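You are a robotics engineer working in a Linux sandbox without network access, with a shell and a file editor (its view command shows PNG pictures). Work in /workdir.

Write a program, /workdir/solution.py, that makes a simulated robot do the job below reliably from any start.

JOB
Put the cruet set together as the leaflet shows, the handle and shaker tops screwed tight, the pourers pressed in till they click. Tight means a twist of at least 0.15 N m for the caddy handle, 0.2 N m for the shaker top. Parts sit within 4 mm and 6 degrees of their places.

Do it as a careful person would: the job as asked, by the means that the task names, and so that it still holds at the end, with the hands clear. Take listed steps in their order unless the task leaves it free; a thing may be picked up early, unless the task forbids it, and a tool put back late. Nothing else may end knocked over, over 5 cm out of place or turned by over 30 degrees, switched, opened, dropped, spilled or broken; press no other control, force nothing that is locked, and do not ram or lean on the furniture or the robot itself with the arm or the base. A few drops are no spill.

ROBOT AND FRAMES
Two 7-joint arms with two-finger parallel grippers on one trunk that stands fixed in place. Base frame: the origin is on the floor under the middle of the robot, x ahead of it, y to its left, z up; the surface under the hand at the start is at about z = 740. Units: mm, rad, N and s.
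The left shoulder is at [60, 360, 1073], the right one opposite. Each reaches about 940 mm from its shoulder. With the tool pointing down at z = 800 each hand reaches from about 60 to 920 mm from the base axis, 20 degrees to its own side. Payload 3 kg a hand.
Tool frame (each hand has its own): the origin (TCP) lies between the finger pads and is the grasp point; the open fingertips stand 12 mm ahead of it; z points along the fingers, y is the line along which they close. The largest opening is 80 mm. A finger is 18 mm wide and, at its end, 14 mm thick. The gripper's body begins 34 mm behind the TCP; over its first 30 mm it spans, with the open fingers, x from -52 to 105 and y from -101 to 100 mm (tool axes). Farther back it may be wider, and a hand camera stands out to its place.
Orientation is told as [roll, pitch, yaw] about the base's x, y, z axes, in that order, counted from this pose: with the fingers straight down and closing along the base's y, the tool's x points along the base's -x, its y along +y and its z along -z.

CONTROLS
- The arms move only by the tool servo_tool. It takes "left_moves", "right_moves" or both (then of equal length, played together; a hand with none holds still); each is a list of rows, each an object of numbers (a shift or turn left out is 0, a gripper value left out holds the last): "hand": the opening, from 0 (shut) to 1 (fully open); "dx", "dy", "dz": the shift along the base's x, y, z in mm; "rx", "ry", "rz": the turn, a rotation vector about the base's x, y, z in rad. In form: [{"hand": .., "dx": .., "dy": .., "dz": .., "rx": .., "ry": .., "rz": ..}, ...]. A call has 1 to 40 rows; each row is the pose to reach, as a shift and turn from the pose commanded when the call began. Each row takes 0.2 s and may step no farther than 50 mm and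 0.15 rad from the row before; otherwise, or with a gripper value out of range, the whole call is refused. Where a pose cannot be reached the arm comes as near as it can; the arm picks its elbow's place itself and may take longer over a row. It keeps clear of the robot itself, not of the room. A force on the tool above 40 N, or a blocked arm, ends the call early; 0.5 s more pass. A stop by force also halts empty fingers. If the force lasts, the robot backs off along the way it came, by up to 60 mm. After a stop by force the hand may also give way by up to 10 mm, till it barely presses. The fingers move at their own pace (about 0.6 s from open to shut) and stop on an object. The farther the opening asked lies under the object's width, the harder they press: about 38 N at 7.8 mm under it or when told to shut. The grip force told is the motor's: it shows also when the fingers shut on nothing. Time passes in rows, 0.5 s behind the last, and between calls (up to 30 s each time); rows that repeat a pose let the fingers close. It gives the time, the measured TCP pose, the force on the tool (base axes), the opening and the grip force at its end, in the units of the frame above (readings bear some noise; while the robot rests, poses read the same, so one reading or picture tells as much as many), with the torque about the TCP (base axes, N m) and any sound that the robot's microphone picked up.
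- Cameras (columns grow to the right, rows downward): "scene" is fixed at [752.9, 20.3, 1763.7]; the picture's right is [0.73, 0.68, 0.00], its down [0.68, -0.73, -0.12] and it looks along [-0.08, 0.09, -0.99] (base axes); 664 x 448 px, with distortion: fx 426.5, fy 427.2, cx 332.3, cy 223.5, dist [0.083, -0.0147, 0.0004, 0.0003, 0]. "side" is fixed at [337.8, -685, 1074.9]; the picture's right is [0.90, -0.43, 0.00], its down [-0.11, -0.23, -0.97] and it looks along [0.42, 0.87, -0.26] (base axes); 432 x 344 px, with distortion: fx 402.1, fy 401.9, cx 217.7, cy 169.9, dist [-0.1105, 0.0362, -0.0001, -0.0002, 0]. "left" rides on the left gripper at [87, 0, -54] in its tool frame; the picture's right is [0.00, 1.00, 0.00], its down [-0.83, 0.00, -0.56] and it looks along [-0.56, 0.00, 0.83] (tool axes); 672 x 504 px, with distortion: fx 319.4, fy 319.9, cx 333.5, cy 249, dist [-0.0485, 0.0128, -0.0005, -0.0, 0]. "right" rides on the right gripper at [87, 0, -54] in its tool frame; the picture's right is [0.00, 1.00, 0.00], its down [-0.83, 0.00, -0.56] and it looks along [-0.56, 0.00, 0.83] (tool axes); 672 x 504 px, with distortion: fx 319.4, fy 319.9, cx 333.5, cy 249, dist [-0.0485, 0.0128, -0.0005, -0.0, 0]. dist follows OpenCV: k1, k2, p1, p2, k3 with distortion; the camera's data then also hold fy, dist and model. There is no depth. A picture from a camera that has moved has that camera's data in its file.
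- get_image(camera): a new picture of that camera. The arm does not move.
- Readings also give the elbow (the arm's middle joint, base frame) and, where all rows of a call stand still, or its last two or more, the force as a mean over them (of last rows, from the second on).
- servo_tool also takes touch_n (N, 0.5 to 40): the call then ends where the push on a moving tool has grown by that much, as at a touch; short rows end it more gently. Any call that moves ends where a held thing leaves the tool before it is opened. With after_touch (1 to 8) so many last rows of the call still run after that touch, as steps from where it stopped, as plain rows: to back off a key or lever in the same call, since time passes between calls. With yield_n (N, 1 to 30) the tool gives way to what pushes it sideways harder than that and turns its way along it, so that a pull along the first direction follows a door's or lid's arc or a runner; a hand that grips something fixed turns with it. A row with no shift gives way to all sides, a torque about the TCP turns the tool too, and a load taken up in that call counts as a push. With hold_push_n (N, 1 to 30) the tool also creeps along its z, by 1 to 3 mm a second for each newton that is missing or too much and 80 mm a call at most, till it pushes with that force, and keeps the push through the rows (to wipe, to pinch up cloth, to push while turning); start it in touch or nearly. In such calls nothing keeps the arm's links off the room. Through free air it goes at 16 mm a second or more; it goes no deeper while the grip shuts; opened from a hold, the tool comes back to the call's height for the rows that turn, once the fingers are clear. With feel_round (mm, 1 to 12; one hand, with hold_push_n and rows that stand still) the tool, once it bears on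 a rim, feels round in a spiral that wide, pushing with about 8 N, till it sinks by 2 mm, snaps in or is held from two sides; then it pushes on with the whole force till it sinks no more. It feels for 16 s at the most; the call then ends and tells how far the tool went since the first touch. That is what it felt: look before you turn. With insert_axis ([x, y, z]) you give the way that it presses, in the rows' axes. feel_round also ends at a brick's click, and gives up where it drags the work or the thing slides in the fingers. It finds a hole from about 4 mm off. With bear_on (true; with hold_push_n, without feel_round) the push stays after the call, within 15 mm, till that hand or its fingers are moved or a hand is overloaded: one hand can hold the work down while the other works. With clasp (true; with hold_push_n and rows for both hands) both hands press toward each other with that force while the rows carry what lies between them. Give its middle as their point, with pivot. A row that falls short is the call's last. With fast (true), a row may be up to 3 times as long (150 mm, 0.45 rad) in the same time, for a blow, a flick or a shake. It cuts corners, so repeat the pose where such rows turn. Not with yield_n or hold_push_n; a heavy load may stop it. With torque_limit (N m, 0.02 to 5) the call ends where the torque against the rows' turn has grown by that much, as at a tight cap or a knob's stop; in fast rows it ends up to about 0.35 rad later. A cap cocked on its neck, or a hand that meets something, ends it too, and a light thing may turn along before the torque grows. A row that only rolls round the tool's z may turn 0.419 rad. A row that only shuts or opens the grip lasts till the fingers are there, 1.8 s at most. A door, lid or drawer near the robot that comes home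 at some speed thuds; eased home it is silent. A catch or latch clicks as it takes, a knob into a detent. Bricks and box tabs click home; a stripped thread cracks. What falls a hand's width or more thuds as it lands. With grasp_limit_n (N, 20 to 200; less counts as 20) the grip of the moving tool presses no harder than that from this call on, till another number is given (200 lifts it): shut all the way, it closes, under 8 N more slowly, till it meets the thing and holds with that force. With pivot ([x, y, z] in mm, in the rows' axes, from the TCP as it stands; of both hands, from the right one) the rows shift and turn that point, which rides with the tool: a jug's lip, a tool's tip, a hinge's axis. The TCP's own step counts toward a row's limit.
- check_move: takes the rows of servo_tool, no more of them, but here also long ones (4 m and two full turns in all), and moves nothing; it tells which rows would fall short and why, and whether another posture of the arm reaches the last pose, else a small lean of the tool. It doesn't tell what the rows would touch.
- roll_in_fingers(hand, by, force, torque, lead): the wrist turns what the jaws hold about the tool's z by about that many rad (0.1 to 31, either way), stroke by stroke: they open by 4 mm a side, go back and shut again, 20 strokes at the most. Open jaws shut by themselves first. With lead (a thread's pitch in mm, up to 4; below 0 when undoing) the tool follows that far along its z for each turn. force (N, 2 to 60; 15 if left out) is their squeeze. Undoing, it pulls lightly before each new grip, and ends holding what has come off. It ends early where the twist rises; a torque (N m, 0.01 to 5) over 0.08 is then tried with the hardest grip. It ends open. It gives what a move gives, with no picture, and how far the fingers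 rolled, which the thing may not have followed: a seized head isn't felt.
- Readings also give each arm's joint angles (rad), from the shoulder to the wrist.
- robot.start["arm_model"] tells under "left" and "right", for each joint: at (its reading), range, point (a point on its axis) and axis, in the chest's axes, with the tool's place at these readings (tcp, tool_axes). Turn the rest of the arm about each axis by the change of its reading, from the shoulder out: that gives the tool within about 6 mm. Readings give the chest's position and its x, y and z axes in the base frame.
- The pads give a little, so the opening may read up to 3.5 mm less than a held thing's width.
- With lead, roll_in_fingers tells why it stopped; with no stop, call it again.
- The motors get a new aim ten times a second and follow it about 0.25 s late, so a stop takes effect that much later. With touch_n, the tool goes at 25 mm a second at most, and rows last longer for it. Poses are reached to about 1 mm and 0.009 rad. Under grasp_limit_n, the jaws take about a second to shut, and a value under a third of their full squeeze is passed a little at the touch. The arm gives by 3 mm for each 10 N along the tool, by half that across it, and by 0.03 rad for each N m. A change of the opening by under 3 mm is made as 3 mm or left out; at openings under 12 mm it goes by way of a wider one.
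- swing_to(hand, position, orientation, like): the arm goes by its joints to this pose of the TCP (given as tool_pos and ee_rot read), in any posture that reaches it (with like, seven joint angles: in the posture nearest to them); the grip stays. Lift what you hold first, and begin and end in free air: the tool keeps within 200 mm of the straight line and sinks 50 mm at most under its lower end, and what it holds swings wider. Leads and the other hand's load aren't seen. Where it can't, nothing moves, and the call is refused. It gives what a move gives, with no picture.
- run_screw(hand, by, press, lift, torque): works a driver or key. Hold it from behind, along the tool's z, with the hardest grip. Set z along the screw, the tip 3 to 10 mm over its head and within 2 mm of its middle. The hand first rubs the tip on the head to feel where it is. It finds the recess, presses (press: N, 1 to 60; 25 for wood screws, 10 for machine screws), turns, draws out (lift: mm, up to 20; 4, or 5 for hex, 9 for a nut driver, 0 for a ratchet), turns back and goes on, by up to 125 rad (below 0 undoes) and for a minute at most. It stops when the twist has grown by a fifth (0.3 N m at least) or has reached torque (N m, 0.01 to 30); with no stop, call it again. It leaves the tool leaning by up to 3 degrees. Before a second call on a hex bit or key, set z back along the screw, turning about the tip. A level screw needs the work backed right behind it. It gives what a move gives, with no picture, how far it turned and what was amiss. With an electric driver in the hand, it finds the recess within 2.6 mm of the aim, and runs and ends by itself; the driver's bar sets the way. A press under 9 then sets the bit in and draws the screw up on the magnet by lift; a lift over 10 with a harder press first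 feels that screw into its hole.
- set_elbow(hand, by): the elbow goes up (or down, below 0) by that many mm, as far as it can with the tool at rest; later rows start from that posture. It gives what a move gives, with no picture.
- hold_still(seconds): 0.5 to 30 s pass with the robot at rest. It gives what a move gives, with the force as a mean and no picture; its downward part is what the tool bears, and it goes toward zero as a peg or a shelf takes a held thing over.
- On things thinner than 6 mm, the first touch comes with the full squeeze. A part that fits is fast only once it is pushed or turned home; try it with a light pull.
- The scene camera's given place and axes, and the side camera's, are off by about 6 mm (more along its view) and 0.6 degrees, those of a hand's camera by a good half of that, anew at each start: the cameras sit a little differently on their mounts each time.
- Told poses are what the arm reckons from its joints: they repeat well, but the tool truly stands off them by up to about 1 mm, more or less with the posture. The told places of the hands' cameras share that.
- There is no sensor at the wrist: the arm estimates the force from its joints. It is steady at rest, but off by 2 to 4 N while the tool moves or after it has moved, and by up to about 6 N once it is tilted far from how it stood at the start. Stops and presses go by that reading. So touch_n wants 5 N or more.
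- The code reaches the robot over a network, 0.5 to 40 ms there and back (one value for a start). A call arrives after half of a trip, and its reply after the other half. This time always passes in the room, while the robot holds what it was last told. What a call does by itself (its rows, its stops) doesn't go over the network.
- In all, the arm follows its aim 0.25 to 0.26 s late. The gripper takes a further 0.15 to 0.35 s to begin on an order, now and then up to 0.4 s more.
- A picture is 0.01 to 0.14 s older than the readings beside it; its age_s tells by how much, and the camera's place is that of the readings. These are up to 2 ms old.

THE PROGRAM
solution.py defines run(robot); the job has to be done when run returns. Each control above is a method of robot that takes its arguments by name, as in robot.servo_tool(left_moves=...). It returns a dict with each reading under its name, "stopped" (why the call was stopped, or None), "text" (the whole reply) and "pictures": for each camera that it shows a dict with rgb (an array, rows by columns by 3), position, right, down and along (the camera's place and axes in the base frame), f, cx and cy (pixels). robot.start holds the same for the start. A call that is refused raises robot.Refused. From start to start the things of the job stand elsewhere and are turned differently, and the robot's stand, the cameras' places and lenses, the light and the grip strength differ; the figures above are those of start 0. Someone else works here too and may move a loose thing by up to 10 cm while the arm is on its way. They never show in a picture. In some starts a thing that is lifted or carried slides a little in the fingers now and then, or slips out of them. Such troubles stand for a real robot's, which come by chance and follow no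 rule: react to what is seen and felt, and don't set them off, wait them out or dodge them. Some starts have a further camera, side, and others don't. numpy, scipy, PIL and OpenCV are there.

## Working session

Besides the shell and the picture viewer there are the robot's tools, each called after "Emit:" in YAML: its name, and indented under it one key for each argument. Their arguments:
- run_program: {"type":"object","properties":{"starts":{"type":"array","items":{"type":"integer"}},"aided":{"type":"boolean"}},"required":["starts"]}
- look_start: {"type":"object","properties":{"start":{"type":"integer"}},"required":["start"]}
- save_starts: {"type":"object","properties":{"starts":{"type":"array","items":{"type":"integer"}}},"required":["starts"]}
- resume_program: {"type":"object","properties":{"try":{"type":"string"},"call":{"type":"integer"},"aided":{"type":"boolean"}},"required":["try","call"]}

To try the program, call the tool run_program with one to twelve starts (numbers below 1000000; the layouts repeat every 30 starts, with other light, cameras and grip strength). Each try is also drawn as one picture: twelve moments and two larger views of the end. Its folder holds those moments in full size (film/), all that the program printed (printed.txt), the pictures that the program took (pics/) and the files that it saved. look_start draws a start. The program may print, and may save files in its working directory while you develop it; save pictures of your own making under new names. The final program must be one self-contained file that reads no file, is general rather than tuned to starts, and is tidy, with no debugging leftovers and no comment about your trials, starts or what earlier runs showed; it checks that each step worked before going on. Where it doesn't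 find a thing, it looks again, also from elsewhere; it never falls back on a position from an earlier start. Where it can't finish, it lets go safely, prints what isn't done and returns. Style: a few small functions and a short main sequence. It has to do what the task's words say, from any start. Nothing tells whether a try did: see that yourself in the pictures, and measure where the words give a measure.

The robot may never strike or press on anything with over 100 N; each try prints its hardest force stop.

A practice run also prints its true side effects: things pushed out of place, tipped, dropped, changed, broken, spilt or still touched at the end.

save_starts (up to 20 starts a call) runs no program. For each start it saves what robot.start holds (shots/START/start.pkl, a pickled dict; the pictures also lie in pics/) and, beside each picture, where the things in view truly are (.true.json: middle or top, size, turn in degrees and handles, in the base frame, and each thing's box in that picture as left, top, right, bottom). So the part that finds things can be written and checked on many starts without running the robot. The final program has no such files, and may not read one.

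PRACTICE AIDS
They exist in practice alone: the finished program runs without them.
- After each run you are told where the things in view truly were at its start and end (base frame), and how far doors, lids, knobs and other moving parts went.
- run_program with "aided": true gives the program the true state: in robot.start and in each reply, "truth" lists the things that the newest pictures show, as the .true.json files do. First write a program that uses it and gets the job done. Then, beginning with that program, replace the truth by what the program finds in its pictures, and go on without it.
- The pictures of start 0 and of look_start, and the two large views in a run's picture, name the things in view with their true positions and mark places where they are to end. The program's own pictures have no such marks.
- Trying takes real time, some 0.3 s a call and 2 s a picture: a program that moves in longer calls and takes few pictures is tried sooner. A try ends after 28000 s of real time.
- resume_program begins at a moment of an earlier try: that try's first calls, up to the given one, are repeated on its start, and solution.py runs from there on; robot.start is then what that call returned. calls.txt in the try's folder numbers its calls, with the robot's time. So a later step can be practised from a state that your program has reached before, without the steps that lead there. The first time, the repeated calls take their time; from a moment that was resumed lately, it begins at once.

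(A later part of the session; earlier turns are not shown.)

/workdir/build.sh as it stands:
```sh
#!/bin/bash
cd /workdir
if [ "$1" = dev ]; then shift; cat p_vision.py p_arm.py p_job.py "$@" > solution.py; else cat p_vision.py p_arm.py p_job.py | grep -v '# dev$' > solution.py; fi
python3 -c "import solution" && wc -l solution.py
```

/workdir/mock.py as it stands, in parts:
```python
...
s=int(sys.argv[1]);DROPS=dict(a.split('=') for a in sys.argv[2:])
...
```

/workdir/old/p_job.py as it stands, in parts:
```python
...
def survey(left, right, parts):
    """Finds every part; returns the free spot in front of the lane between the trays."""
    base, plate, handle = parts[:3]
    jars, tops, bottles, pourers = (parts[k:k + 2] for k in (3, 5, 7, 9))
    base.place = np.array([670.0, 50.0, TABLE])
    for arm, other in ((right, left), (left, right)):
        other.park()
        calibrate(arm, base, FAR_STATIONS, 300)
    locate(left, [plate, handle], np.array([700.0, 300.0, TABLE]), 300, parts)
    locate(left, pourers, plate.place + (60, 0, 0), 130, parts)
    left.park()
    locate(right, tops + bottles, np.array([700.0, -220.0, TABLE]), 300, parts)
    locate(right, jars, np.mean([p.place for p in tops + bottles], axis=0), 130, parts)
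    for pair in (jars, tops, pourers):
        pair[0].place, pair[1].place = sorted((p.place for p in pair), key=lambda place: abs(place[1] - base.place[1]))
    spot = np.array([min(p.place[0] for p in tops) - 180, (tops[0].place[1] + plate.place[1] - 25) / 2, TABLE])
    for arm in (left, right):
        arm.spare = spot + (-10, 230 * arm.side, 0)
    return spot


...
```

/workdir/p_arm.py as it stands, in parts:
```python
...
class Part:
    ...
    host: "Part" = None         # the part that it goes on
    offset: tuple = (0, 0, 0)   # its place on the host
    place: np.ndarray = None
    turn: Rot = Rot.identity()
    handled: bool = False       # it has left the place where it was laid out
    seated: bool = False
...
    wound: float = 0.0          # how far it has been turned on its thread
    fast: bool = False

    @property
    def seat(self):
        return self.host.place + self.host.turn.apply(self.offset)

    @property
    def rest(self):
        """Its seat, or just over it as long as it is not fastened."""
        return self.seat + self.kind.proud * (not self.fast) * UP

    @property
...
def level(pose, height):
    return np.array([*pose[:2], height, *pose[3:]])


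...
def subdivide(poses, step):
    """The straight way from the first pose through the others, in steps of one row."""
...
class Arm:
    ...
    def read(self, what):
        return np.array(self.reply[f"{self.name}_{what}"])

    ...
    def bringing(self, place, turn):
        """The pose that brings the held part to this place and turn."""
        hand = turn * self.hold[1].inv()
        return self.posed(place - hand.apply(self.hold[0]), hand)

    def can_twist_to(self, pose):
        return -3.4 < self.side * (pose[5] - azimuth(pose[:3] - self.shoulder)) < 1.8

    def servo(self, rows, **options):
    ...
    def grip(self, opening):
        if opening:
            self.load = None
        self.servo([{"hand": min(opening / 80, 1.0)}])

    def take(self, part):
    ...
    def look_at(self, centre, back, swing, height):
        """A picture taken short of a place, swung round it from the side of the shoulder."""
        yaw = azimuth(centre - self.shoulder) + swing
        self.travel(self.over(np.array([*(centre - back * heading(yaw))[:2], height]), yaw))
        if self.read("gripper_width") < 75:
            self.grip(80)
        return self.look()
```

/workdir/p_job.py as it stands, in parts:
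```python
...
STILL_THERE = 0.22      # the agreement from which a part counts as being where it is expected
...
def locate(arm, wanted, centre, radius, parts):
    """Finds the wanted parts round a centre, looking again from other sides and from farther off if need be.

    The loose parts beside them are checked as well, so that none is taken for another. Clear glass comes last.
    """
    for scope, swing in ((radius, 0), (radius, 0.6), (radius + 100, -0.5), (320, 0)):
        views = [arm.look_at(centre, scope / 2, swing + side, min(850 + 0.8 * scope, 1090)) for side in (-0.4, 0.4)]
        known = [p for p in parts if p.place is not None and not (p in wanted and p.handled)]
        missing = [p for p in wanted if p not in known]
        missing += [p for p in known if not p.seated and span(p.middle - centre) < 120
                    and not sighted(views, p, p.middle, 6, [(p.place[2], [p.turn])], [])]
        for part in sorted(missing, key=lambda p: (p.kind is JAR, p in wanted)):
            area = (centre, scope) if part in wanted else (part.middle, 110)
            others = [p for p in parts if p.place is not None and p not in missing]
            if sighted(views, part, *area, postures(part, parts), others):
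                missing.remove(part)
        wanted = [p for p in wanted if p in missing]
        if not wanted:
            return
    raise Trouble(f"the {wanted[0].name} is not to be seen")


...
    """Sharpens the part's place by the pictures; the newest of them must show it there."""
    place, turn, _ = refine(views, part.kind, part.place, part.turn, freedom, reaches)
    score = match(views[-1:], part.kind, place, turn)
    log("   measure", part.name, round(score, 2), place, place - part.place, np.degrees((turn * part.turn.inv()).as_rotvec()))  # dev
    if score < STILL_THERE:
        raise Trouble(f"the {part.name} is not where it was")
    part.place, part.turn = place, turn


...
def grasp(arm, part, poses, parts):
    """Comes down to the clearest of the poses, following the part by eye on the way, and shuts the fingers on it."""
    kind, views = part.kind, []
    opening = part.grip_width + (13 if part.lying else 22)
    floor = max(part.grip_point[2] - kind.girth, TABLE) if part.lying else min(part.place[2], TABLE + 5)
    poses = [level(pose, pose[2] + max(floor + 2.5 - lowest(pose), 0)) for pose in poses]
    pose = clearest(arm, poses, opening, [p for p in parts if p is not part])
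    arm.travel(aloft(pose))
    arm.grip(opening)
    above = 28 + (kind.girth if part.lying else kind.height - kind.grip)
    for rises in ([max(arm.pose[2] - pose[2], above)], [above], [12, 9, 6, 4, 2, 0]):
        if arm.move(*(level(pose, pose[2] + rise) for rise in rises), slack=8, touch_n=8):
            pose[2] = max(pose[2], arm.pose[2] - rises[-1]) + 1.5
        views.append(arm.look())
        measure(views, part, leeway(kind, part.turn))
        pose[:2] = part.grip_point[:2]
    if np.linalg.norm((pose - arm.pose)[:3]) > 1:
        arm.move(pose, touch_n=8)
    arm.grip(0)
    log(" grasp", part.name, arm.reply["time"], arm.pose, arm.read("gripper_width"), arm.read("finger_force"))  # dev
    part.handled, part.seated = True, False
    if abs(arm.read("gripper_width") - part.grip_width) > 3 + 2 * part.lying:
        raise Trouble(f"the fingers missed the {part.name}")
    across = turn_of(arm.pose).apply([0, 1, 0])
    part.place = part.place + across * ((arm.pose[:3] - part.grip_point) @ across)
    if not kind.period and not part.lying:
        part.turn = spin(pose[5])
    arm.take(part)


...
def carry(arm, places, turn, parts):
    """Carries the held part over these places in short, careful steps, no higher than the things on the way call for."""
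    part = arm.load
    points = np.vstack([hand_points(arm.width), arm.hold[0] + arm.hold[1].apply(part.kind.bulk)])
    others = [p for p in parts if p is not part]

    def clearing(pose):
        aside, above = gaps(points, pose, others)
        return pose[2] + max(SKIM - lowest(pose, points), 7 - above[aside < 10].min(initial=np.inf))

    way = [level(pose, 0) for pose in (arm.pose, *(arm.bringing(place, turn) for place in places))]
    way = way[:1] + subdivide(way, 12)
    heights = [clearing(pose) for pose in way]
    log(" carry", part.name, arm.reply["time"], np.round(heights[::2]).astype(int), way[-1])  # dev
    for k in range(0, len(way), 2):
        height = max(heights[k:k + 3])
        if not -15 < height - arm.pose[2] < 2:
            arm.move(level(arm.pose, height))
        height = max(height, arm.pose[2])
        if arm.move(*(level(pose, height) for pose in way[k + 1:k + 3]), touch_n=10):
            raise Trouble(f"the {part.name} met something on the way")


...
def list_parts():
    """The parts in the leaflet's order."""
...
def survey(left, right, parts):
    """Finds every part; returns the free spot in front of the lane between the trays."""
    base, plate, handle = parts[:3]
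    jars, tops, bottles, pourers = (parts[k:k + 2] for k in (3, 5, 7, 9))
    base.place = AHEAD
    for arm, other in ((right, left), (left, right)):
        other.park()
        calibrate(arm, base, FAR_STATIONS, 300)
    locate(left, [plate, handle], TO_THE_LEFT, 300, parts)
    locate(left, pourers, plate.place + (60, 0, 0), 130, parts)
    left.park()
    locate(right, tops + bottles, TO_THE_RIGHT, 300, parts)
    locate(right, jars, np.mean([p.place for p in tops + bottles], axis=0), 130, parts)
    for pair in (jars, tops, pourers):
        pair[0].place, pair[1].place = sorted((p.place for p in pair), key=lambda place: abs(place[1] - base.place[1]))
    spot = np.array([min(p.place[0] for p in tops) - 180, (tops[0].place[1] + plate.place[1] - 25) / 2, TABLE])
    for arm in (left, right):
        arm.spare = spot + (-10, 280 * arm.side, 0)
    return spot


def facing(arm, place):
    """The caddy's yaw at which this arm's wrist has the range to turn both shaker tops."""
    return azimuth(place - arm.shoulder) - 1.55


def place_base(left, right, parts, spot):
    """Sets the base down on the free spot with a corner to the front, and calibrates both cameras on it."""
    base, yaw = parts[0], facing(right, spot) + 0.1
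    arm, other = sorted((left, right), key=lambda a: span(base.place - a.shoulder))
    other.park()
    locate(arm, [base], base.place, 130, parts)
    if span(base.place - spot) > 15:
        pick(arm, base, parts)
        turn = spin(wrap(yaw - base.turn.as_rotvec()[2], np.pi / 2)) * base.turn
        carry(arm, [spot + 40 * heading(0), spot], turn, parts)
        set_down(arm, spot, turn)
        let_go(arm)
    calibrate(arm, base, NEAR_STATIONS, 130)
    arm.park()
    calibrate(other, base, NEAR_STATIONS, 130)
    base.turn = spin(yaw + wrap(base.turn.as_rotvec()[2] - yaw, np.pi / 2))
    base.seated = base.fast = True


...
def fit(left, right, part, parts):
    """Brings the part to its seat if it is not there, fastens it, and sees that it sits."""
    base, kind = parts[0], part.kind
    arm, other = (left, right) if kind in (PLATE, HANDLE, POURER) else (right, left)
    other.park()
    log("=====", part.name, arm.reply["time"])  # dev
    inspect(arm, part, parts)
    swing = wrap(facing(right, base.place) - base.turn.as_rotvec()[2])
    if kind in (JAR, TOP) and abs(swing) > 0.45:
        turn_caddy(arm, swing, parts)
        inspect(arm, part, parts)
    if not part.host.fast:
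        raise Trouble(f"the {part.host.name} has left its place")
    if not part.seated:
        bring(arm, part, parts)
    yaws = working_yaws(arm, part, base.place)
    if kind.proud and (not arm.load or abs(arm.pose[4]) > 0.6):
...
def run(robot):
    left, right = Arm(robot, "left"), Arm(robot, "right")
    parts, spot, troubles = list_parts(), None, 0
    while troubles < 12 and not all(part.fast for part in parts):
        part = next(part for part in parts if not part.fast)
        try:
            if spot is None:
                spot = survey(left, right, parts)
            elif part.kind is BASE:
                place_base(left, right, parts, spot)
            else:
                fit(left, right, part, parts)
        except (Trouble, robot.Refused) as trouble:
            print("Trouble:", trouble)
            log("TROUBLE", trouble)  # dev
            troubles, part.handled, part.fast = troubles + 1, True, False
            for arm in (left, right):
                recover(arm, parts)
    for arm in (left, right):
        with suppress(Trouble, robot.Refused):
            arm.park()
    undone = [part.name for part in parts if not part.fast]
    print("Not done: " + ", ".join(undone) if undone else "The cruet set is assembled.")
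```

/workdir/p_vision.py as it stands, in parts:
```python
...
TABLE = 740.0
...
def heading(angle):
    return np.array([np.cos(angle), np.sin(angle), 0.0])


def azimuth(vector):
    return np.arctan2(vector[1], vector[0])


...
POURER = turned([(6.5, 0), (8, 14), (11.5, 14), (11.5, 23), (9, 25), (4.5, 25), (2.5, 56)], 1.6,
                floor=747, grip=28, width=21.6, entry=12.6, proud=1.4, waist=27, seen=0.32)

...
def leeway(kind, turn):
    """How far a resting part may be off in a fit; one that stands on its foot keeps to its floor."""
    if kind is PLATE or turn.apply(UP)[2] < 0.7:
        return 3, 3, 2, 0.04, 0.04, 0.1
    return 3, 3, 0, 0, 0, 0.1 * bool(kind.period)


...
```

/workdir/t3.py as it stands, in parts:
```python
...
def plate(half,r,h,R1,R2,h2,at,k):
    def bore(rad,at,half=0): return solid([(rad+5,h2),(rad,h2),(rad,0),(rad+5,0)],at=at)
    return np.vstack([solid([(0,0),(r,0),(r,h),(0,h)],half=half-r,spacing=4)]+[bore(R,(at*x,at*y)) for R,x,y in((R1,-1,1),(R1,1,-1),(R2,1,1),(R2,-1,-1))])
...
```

```bash
cd /workdir && cp p_arm.py old/p_arm_v4.py && cp p_job.py old/p_job_v4.py && cp p_vision.py old/p_vision_v4.py && python3 - <<'E'
v=open('p_vision.py').read();a=open('p_arm.py').read();j=open('p_job.py').read()
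def rep(s,x,y):
    assert s.count(x)==1,(s.count(x),x)
    return s.replace(x,y)
v=rep(v,"seen=0.32","seen=0.3")
a=rep(a,'''        if opening:
            self.load = None
        self.servo([{"hand": min(opening / 80, 1.0)}])
''','''        """Opens or shuts the fingers, a second time if a stop has halted them."""
        if opening:
            self.load = None
        rows = [{"hand": min(opening / 80, 1.0)}]
        if self.servo(rows):
            self.servo(rows)
''')
a=rep(a,'''    fast: bool = False

''','''    fast: bool = False
    setbacks: int = 0

''')
a=rep(a,'''    def can_twist_to(self, pose):
        return -3.4 < self.side * (pose[5] - azimuth(pose[:3] - self.shoulder)) < 1.8
''','''    def twist(self, pose):
        """The yaw of the hand against the arm."""
        return pose[5] - azimuth(pose[:3] - self.shoulder)

    def can_twist_to(self, pose):
        return -3.4 < self.side * self.twist(pose) < 1.8
''')
j=rep(j,'''    for scope, swing in ((radius, 0), (radius, 0.6), (radius + 100, -0.5), (320, 0)):
        views = [arm.look_at(centre, scope / 2, swing + side, min(850 + 0.8 * scope, 1090)) for side in (-0.4, 0.4)]
''','''    for scope, back, swing in ((radius, 0.5, 0), (radius, 0.5, 0.6), (radius, 0, 0), (radius + 100, 0.5, -0.5), (320, 0.5, 0)):
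        views = [arm.look_at(centre, back * scope, swing + side, min(850 + 0.8 * scope, 1090)) for side in (-0.4, 0.4)]
''')
j=rep(j,"def measure(views, part, freedom, reaches=(8, 4, 2, 2)):","def measure(views, part, freedom, reaches=(8, 4, 2, 2), least=STILL_THERE):")
j=rep(j,"    if score < STILL_THERE:\n","    if score < least:\n")
j=rep(j,'''        measure(views, part, leeway(kind, part.turn))
''','''        measure(views, part, leeway(kind, part.turn), least=STILL_THERE if rises[-1] else 0)    # at last it is in shadow
''')
j=rep(j,'''    way = [level(pose, 0) for pose in (arm.pose, *(arm.bringing(place, turn) for place in places))]
    way = way[:1] + subdivide(way, 12)
''','''    way = [level(pose, 0) for pose in (arm.pose, *(arm.bringing(place, turn) for place in places))]
    for pose in way[1:-1]:
        pose[5] += arm.twist(way[-1]) - arm.twist(pose)
    way = way[:1] + subdivide(way, 12)
''')
j=rep(j,"returns the free spot in front of the lane between the trays.","returns a free spot between the robot and the trays.")
j=rep(j,"(tops[0].place[1] + plate.place[1] - 25) / 2, TABLE])","0, TABLE])")
j=rep(j,"arm.shoulder) - 1.55","arm.shoulder) - 1.6")
j=rep(j,"facing(right, spot) + 0.1\n","facing(right, spot) + 0.12\n")
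j=rep(j,"abs(swing) > 0.45","abs(swing) > 0.38")
j=rep(j,"[spot + 40 * heading(0), spot]","[spot + (20, base.place[1], 0), spot]")
j=rep(j,'''    parts, spot, troubles = list_parts(), None, 0
    while troubles < 12 and not all(part.fast for part in parts):
        part = next(part for part in parts if not part.fast)
''','''    parts, spot = list_parts(), None
    while (part := next((p for p in parts if not p.fast), None)) and part.setbacks < 10:
''')
j=rep(j,"troubles, part.handled, part.fast = troubles + 1, True, False","part.setbacks, part.handled, part.fast = part.setbacks + 1, True, False")
open('p_vision.py','w').write(v);open('p_arm.py','w').write(a);open('p_job.py','w').write(j)
E
./build.sh dev hooks.py; for s in $(seq 0 29); do python3 mock.py $s | head -2 | tr '\n' ' '; echo " $s"; done
```

```text
1058 solution.py
The cruet set is assembled. time 1270.6032941977119 calls 609 hits []  0
The cruet set is assembled. time 1271.0238497086766 calls 604 hits []  1
The cruet set is assembled. time 1249.3811443254897 calls 596 hits []  2
The cruet set is assembled. time 1242.1237244081867 calls 592 hits []  3
The cruet set is assembled. time 1269.8007817242585 calls 610 hits []  4
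The cruet set is assembled. time 1257.6306237726783 calls 601 hits []  5
The cruet set is assembled. time 1257.4000583059133 calls 603 hits []  6
The cruet set is assembled. time 1268.091797232124 calls 607 hits []  7
The cruet set is assembled. time 1255.9254460685652 calls 602 hits []  8
The cruet set is assembled. time 1261.2700481519764 calls 602 hits []  9
The cruet set is assembled. time 1264.9262152411277 calls 602 hits []  10
The cruet set is assembled. time 1278.935153271663 calls 616 hits []  11
The cruet set is assembled. time 1266.2408115088801 calls 608 hits []  12
The cruet set is assembled. time 1247.0880852588114 calls 593 hits []  13
The cruet set is assembled. time 1266.729445192294 calls 605 hits []  14
The cruet set is assembled. time 1244.3643338973523 calls 592 hits []  15
The cruet set is assembled. time 1254.569895511656 calls 598 hits []  16
The cruet set is assembled. time 1254.0914770174365 calls 597 hits []  17
The cruet set is assembled. time 1268.7511561137878 calls 609 hits []  18
The cruet set is assembled. time 1269.1477778293347 calls 605 hits []  19
The cruet set is assembled. time 1263.37816684668 calls 603 hits []  20
The cruet set is assembled. time 1266.6015995217454 calls 605 hits []  21
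The cruet set is assembled. time 1269.4299004584852 calls 606 hits []  22
The cruet set is assembled. time 1262.9096656177799 calls 602 hits []  23
The cruet set is assembled. time 1260.4609161101423 calls 604 hits []  24
The cruet set is assembled. time 1259.4705361663082 calls 602 hits []  25
The cruet set is assembled. time 1261.0359619578783 calls 606 hits []  26
The cruet set is assembled. time 1276.5205114145397 calls 612 hits []  27
The cruet set is assembled. time 1253.500296390725 calls 601 hits []  28
The cruet set is assembled. time 1258.4853394896222 calls 601 hits []  29
```

```bash
cd /workdir; ls; cat build.sh; wc -l p_*.py solution.py
```

```text
build.sh
data.py
devlib.py
drops.py
e1.py
e10.py
e11.py
e12.py
e13.py
e14.py
e2.py
e3.py
e4.py
e5.py
e6.py
e7.py
e8.py
e9.py
fitdim.py
hooks.py
log.txt
mk.sh
mkdrops.py
mock.py
mont.py
mounts.pkl
old
old_vision.py
p_arm.py
p_job.py
p_job_partial.py
p_vision.py
pics
rl.py
runs
shots
solution.py
start0
stop_early.py
t1.py
t10.py
t11.py
t12.py
t13.py
t14.py
t15.py
t16.py
t17.py
t18.py
t19.py
t2.py
t20.py
t21.py
t22.py
t3.py
t4.py
t5.py
t6.py
t7.py
t8.py
t9.py
t_list.py
tools.py
v
#!/bin/bash
cd /workdir
if [ "$1" = dev ]; then shift; cat p_vision.py p_arm.py p_job.py "$@" > solution.py; else cat p_vision.py p_arm.py p_job.py | grep -v '# dev$' > solution.py; fi
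python3 -c "import solution" && wc -l solution.py
   233 p_arm.py
   513 p_job.py
    78 p_job_partial.py
   278 p_vision.py
  1058 solution.py
  2160 total
```

```bash
cd /workdir; cat p_arm.py
```

```text
# ---------------------------------------------------------------- moving

ALOFT = 933.0       # what is higher than this clears every part
SKIM = 768.0        # what is higher than this clears the trays


class Trouble(Exception):
    """A step did not go as it should."""


@dataclass(eq=False)
class Part:
    name: str
    kind: Kind
    host: "Part" = None         # the part that it goes on
    offset: tuple = (0, 0, 0)   # its place on the host
    place: np.ndarray = None
    turn: Rot = Rot.identity()
    handled: bool = False       # it has left the place where it was laid out
    seated: bool = False
    tries: int = 0              # how often the hand has reached for it since it fell over
    wound: float = 0.0          # how far it has been turned on its thread
    fast: bool = False
    setbacks: int = 0

    @property
    def seat(self):
        return self.host.place + self.host.turn.apply(self.offset)

    @property
    def rest(self):
        """Its seat, or just over it as long as it is not fastened."""
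        return self.seat + self.kind.proud * (not self.fast) * UP

    @property
    def axis(self):
        return self.turn.apply(UP)

    @property
    def middle(self):
        return self.place + self.axis * self.kind.height / 2

    @property
    def lying(self):
        return self.axis[2] < 0.7

    @property
    def grip_at(self):
        """Where along its axis it is taken; a lying part is tried at another spot each time."""
        if not self.lying:
            return self.kind.grip
        return np.clip(self.kind.waist + (0, -25, 28)[max(self.tries - 1, 0) % 3], 2, self.kind.height - 2)

    @property
    def grip_point(self):
        return self.place + self.axis * self.grip_at

    @property
    def grip_width(self):
        if not self.lying:
            return self.kind.width
        return 2 * np.interp(self.grip_at + np.arange(-9, 10), *self.kind.profile.T[::-1]).max() - 1


def turn_of(pose):
    return Rot.from_euler("xyz", pose[3:])


def hand_points(opening):
    """Points that fill the hand's body, its front box, its camera and its fingers, in the hand's axes."""
    boxes = [(-20, 20, -101, 101, 34, 64), (30, 52, -20, 20, 45, 83), (-110, -72, -20, 20, 48, 85)]
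    boxes += [(-9, 9, side * opening / 2, side * (opening / 2 + thick), low, high)
              for side in (-1, 1) for thick, low, high in ((14, -12, 8), (28, 8, 34))]
    grids = (np.meshgrid(*(np.linspace(a, b, int(abs(b - a) / 11) + 2) for a, b in zip(box[::2], box[1::2]))) for box in boxes)
    return np.vstack([np.reshape(grid, (3, -1)).T for grid in grids])


def level(pose, height):
    return np.array([*pose[:2], height, *pose[3:]])


def lowest(pose, points=hand_points(0)):
    return pose[2] + turn_of(pose).apply(points)[:, 2].min()


def aloft(pose):
    """The pose raised, if need be, till the empty hand clears every part."""
    return level(pose, pose[2] + max(ALOFT - lowest(pose), 0))


def gaps(points, pose, parts):
    """From each of the hand's points to each point of the parts nearby: how far aside it is, and how far above."""
    near = [p for p in parts if span(p.middle - pose[:3]) < 230]
    cloud = np.vstack([np.zeros((1, 3))] + [p.place + p.turn.apply(p.kind.bulk) for p in near])
    points = pose[:3] + turn_of(pose).apply(points)
    return cdist(points[:, :2], cloud[:, :2]), points[:, 2:] - cloud[:, 2]


def subdivide(poses, step):
    """The straight way from the first pose through the others, in steps of one row."""
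    path = []
    for a, b in zip(poses, poses[1:]):
        count = int(np.ceil(max(np.linalg.norm((b - a)[:3]) / step, np.linalg.norm((b - a)[3:]) / 0.13) - 1e-6))
        path += [a + (b - a) * (k + 1) / count for k in range(count)]
    return path


class Arm:
    def __init__(self, robot, name):
        self.robot, self.name, self.reply = robot, name, robot.start
        self.side = 1 if name == "left" else -1
        self.shoulder = np.array([60.0, 360.0 * self.side, 1073.0])
        self.home = np.array([400.0, 420.0 * self.side, 1050.0, 0, 0, 0])
        self.mount = np.zeros(6)
        self.load = None        # the held part
        self.hold = None        # its place and turn in the hand's axes
        self.width = 0.0        # the opening at which it was taken
        self.spare = None       # a free spot of the table on this arm's side

    def read(self, what):
        return np.array(self.reply[f"{self.name}_{what}"])

    def posed(self, place, turn):
        """The pose, with its yaw counted within the range of this arm's wrist."""
        roll, pitch, yaw = turn.as_euler("xyz")
        return np.array([*place, roll, pitch, wrap(yaw + 1.3 * self.side) - 1.3 * self.side])

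    @property
    def pose(self):
        return self.posed(self.read("tool_pos"), Rot.from_euler("xyz", self.read("ee_rot")))

    def over(self, point, yaw):
        """The pose with the fingers down at a point; they lean outward where the arm would fall short."""
        return self.posed(point, spin(yaw, -np.clip((span(point - self.shoulder) - 770) / 200, 0, 0.6)))

    def bringing(self, place, turn):
        """The pose that brings the held part to this place and turn."""
        hand = turn * self.hold[1].inv()
        return self.posed(place - hand.apply(self.hold[0]), hand)

    def twist(self, pose):
        """The yaw of the hand against the arm."""
        return pose[5] - azimuth(pose[:3] - self.shoulder)

    def can_twist_to(self, pose):
        return -3.4 < self.side * self.twist(pose) < 1.8

    def servo(self, rows, **options):
        self.reply = self.robot.servo_tool(**{f"{self.name}_moves": rows}, **options)
        if self.reply["stopped"] or "heard" in self.reply["text"]:  # dev
            log("   stop", self.reply["time"], self.pose, self.read("ft_force"), self.reply["stopped"], [l for l in self.reply["text"].split("\n") if "heard" in l])  # dev
        if self.load:
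            pose, part = self.pose, self.load
            part.place, part.turn = pose[:3] + turn_of(pose).apply(self.hold[0]), turn_of(pose) * self.hold[1]
            if abs(self.read("gripper_width") - self.width) > 3:
                part.place = part.place - (part.kind.height - part.kind.grip + 12) * UP
                self.take(part if self.read("gripper_width") > 3 else None)
                raise Trouble(f"the {part.name} slipped in the fingers")
        return self.reply["stopped"]

    def play(self, poses, **options):
        """Runs through the poses, one to a row; returns why the call was stopped, if it was."""
        now = self.pose
        changes = ([*(pose - now)[:3], *(turn_of(pose) * turn_of(now).inv()).as_rotvec()] for pose in poses)
        return self.servo([dict(zip(("dx", "dy", "dz", "rx", "ry", "rz"), map(float, c))) for c in changes], **options)

    def move(self, *poses, slack=4.0, **options):
        """Goes straight through the poses, making good a miss once; tells whether a touch stopped it near the last."""
        path, stopped, may_miss = subdivide([self.pose, *poses], 40), None, True
        while path:
            turns = np.cumsum([0] + [np.linalg.norm((b - a)[3:]) for a, b in zip(path, path[1:])])
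            count = min(39, np.searchsorted(turns, 2.9))
            rows, path = path[:count], path[count:]
            stopped = self.play(rows + rows[-1:], **options)
            miss = np.abs(self.pose - rows[-1])
            if miss[:3].max() > (slack if stopped else 4) or miss[3:].max() > 0.08:
                log("   miss", self.pose, rows[-1], [l for l in self.reply["text"].split("\n") if "reach" in l or "joint an" in l and self.name in l])  # dev
                if stopped or not may_miss:
                    raise Trouble(f"the {self.name} hand " + ("met something" if stopped else "fell short"))
                path, may_miss = subdivide([self.pose, rows[-1]], 40) + path, False
        return bool(stopped)

    def travel(self, pose):
        """Takes the empty hand to a pose by way of the free air over the parts."""
        self.move(aloft(self.pose), aloft(pose), pose)

    def sink(self, depth, force, step=2.0):
        """Goes straight down till the push has grown by the force; tells whether it has."""
        count = min(int(np.ceil(depth / step)), 38)
        return bool(self.servo([{"dz": -depth * min(k / count, 1)} for k in range(1, count + 3)], touch_n=force))

    def grip(self, opening):
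        """Opens or shuts the fingers, a second time if a stop has halted them."""
        if opening:
            self.load = None
        rows = [{"hand": min(opening / 80, 1.0)}]
        if self.servo(rows):
            self.servo(rows)

    def take(self, part):
        """Notes how the part sits in the hand."""
        back = turn_of(self.pose).inv()
        self.load, self.width = part, self.read("gripper_width")
        self.hold = part and (back.apply(part.place - self.pose[:3]), back * part.turn)

    def park(self):
        if np.abs(self.pose - self.home).max() > 5:
            self.travel(self.home)

    def unwind(self):
        """Swings the empty hand home, into the arm's usual posture."""
        if np.abs(self.pose - self.home).max() > 5:
            self.move(level(self.pose, 1080))
            self.reply = self.robot.swing_to(hand=self.name, position=self.home[:3].tolist(), orientation=[0, 0, 0],
                                             like=[0, 0, 0, 2.5, 0, 0.8, 0])

    def look(self):
        """A picture from the hand's camera, whose place is reckoned from the TCP so that the two agree."""
        reply = self.robot.get_image(camera=self.name)
        data = reply["pictures"][self.name]
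        position = self.pose[:3] - np.dot([42.0, 93.5], [data["down"], data["along"]])
        note(self, reply)  # dev
        return View({**data, "position": position}, self.mount)

    def look_at(self, centre, back, swing, height):
        """A picture taken short of a place, swung round it from the side of the shoulder."""
        yaw = azimuth(centre - self.shoulder) + swing
        self.travel(self.over(np.array([*(centre - back * heading(yaw))[:2], height]), yaw))
        if self.read("gripper_width") < 75:
            self.grip(80)
        return self.look()
```

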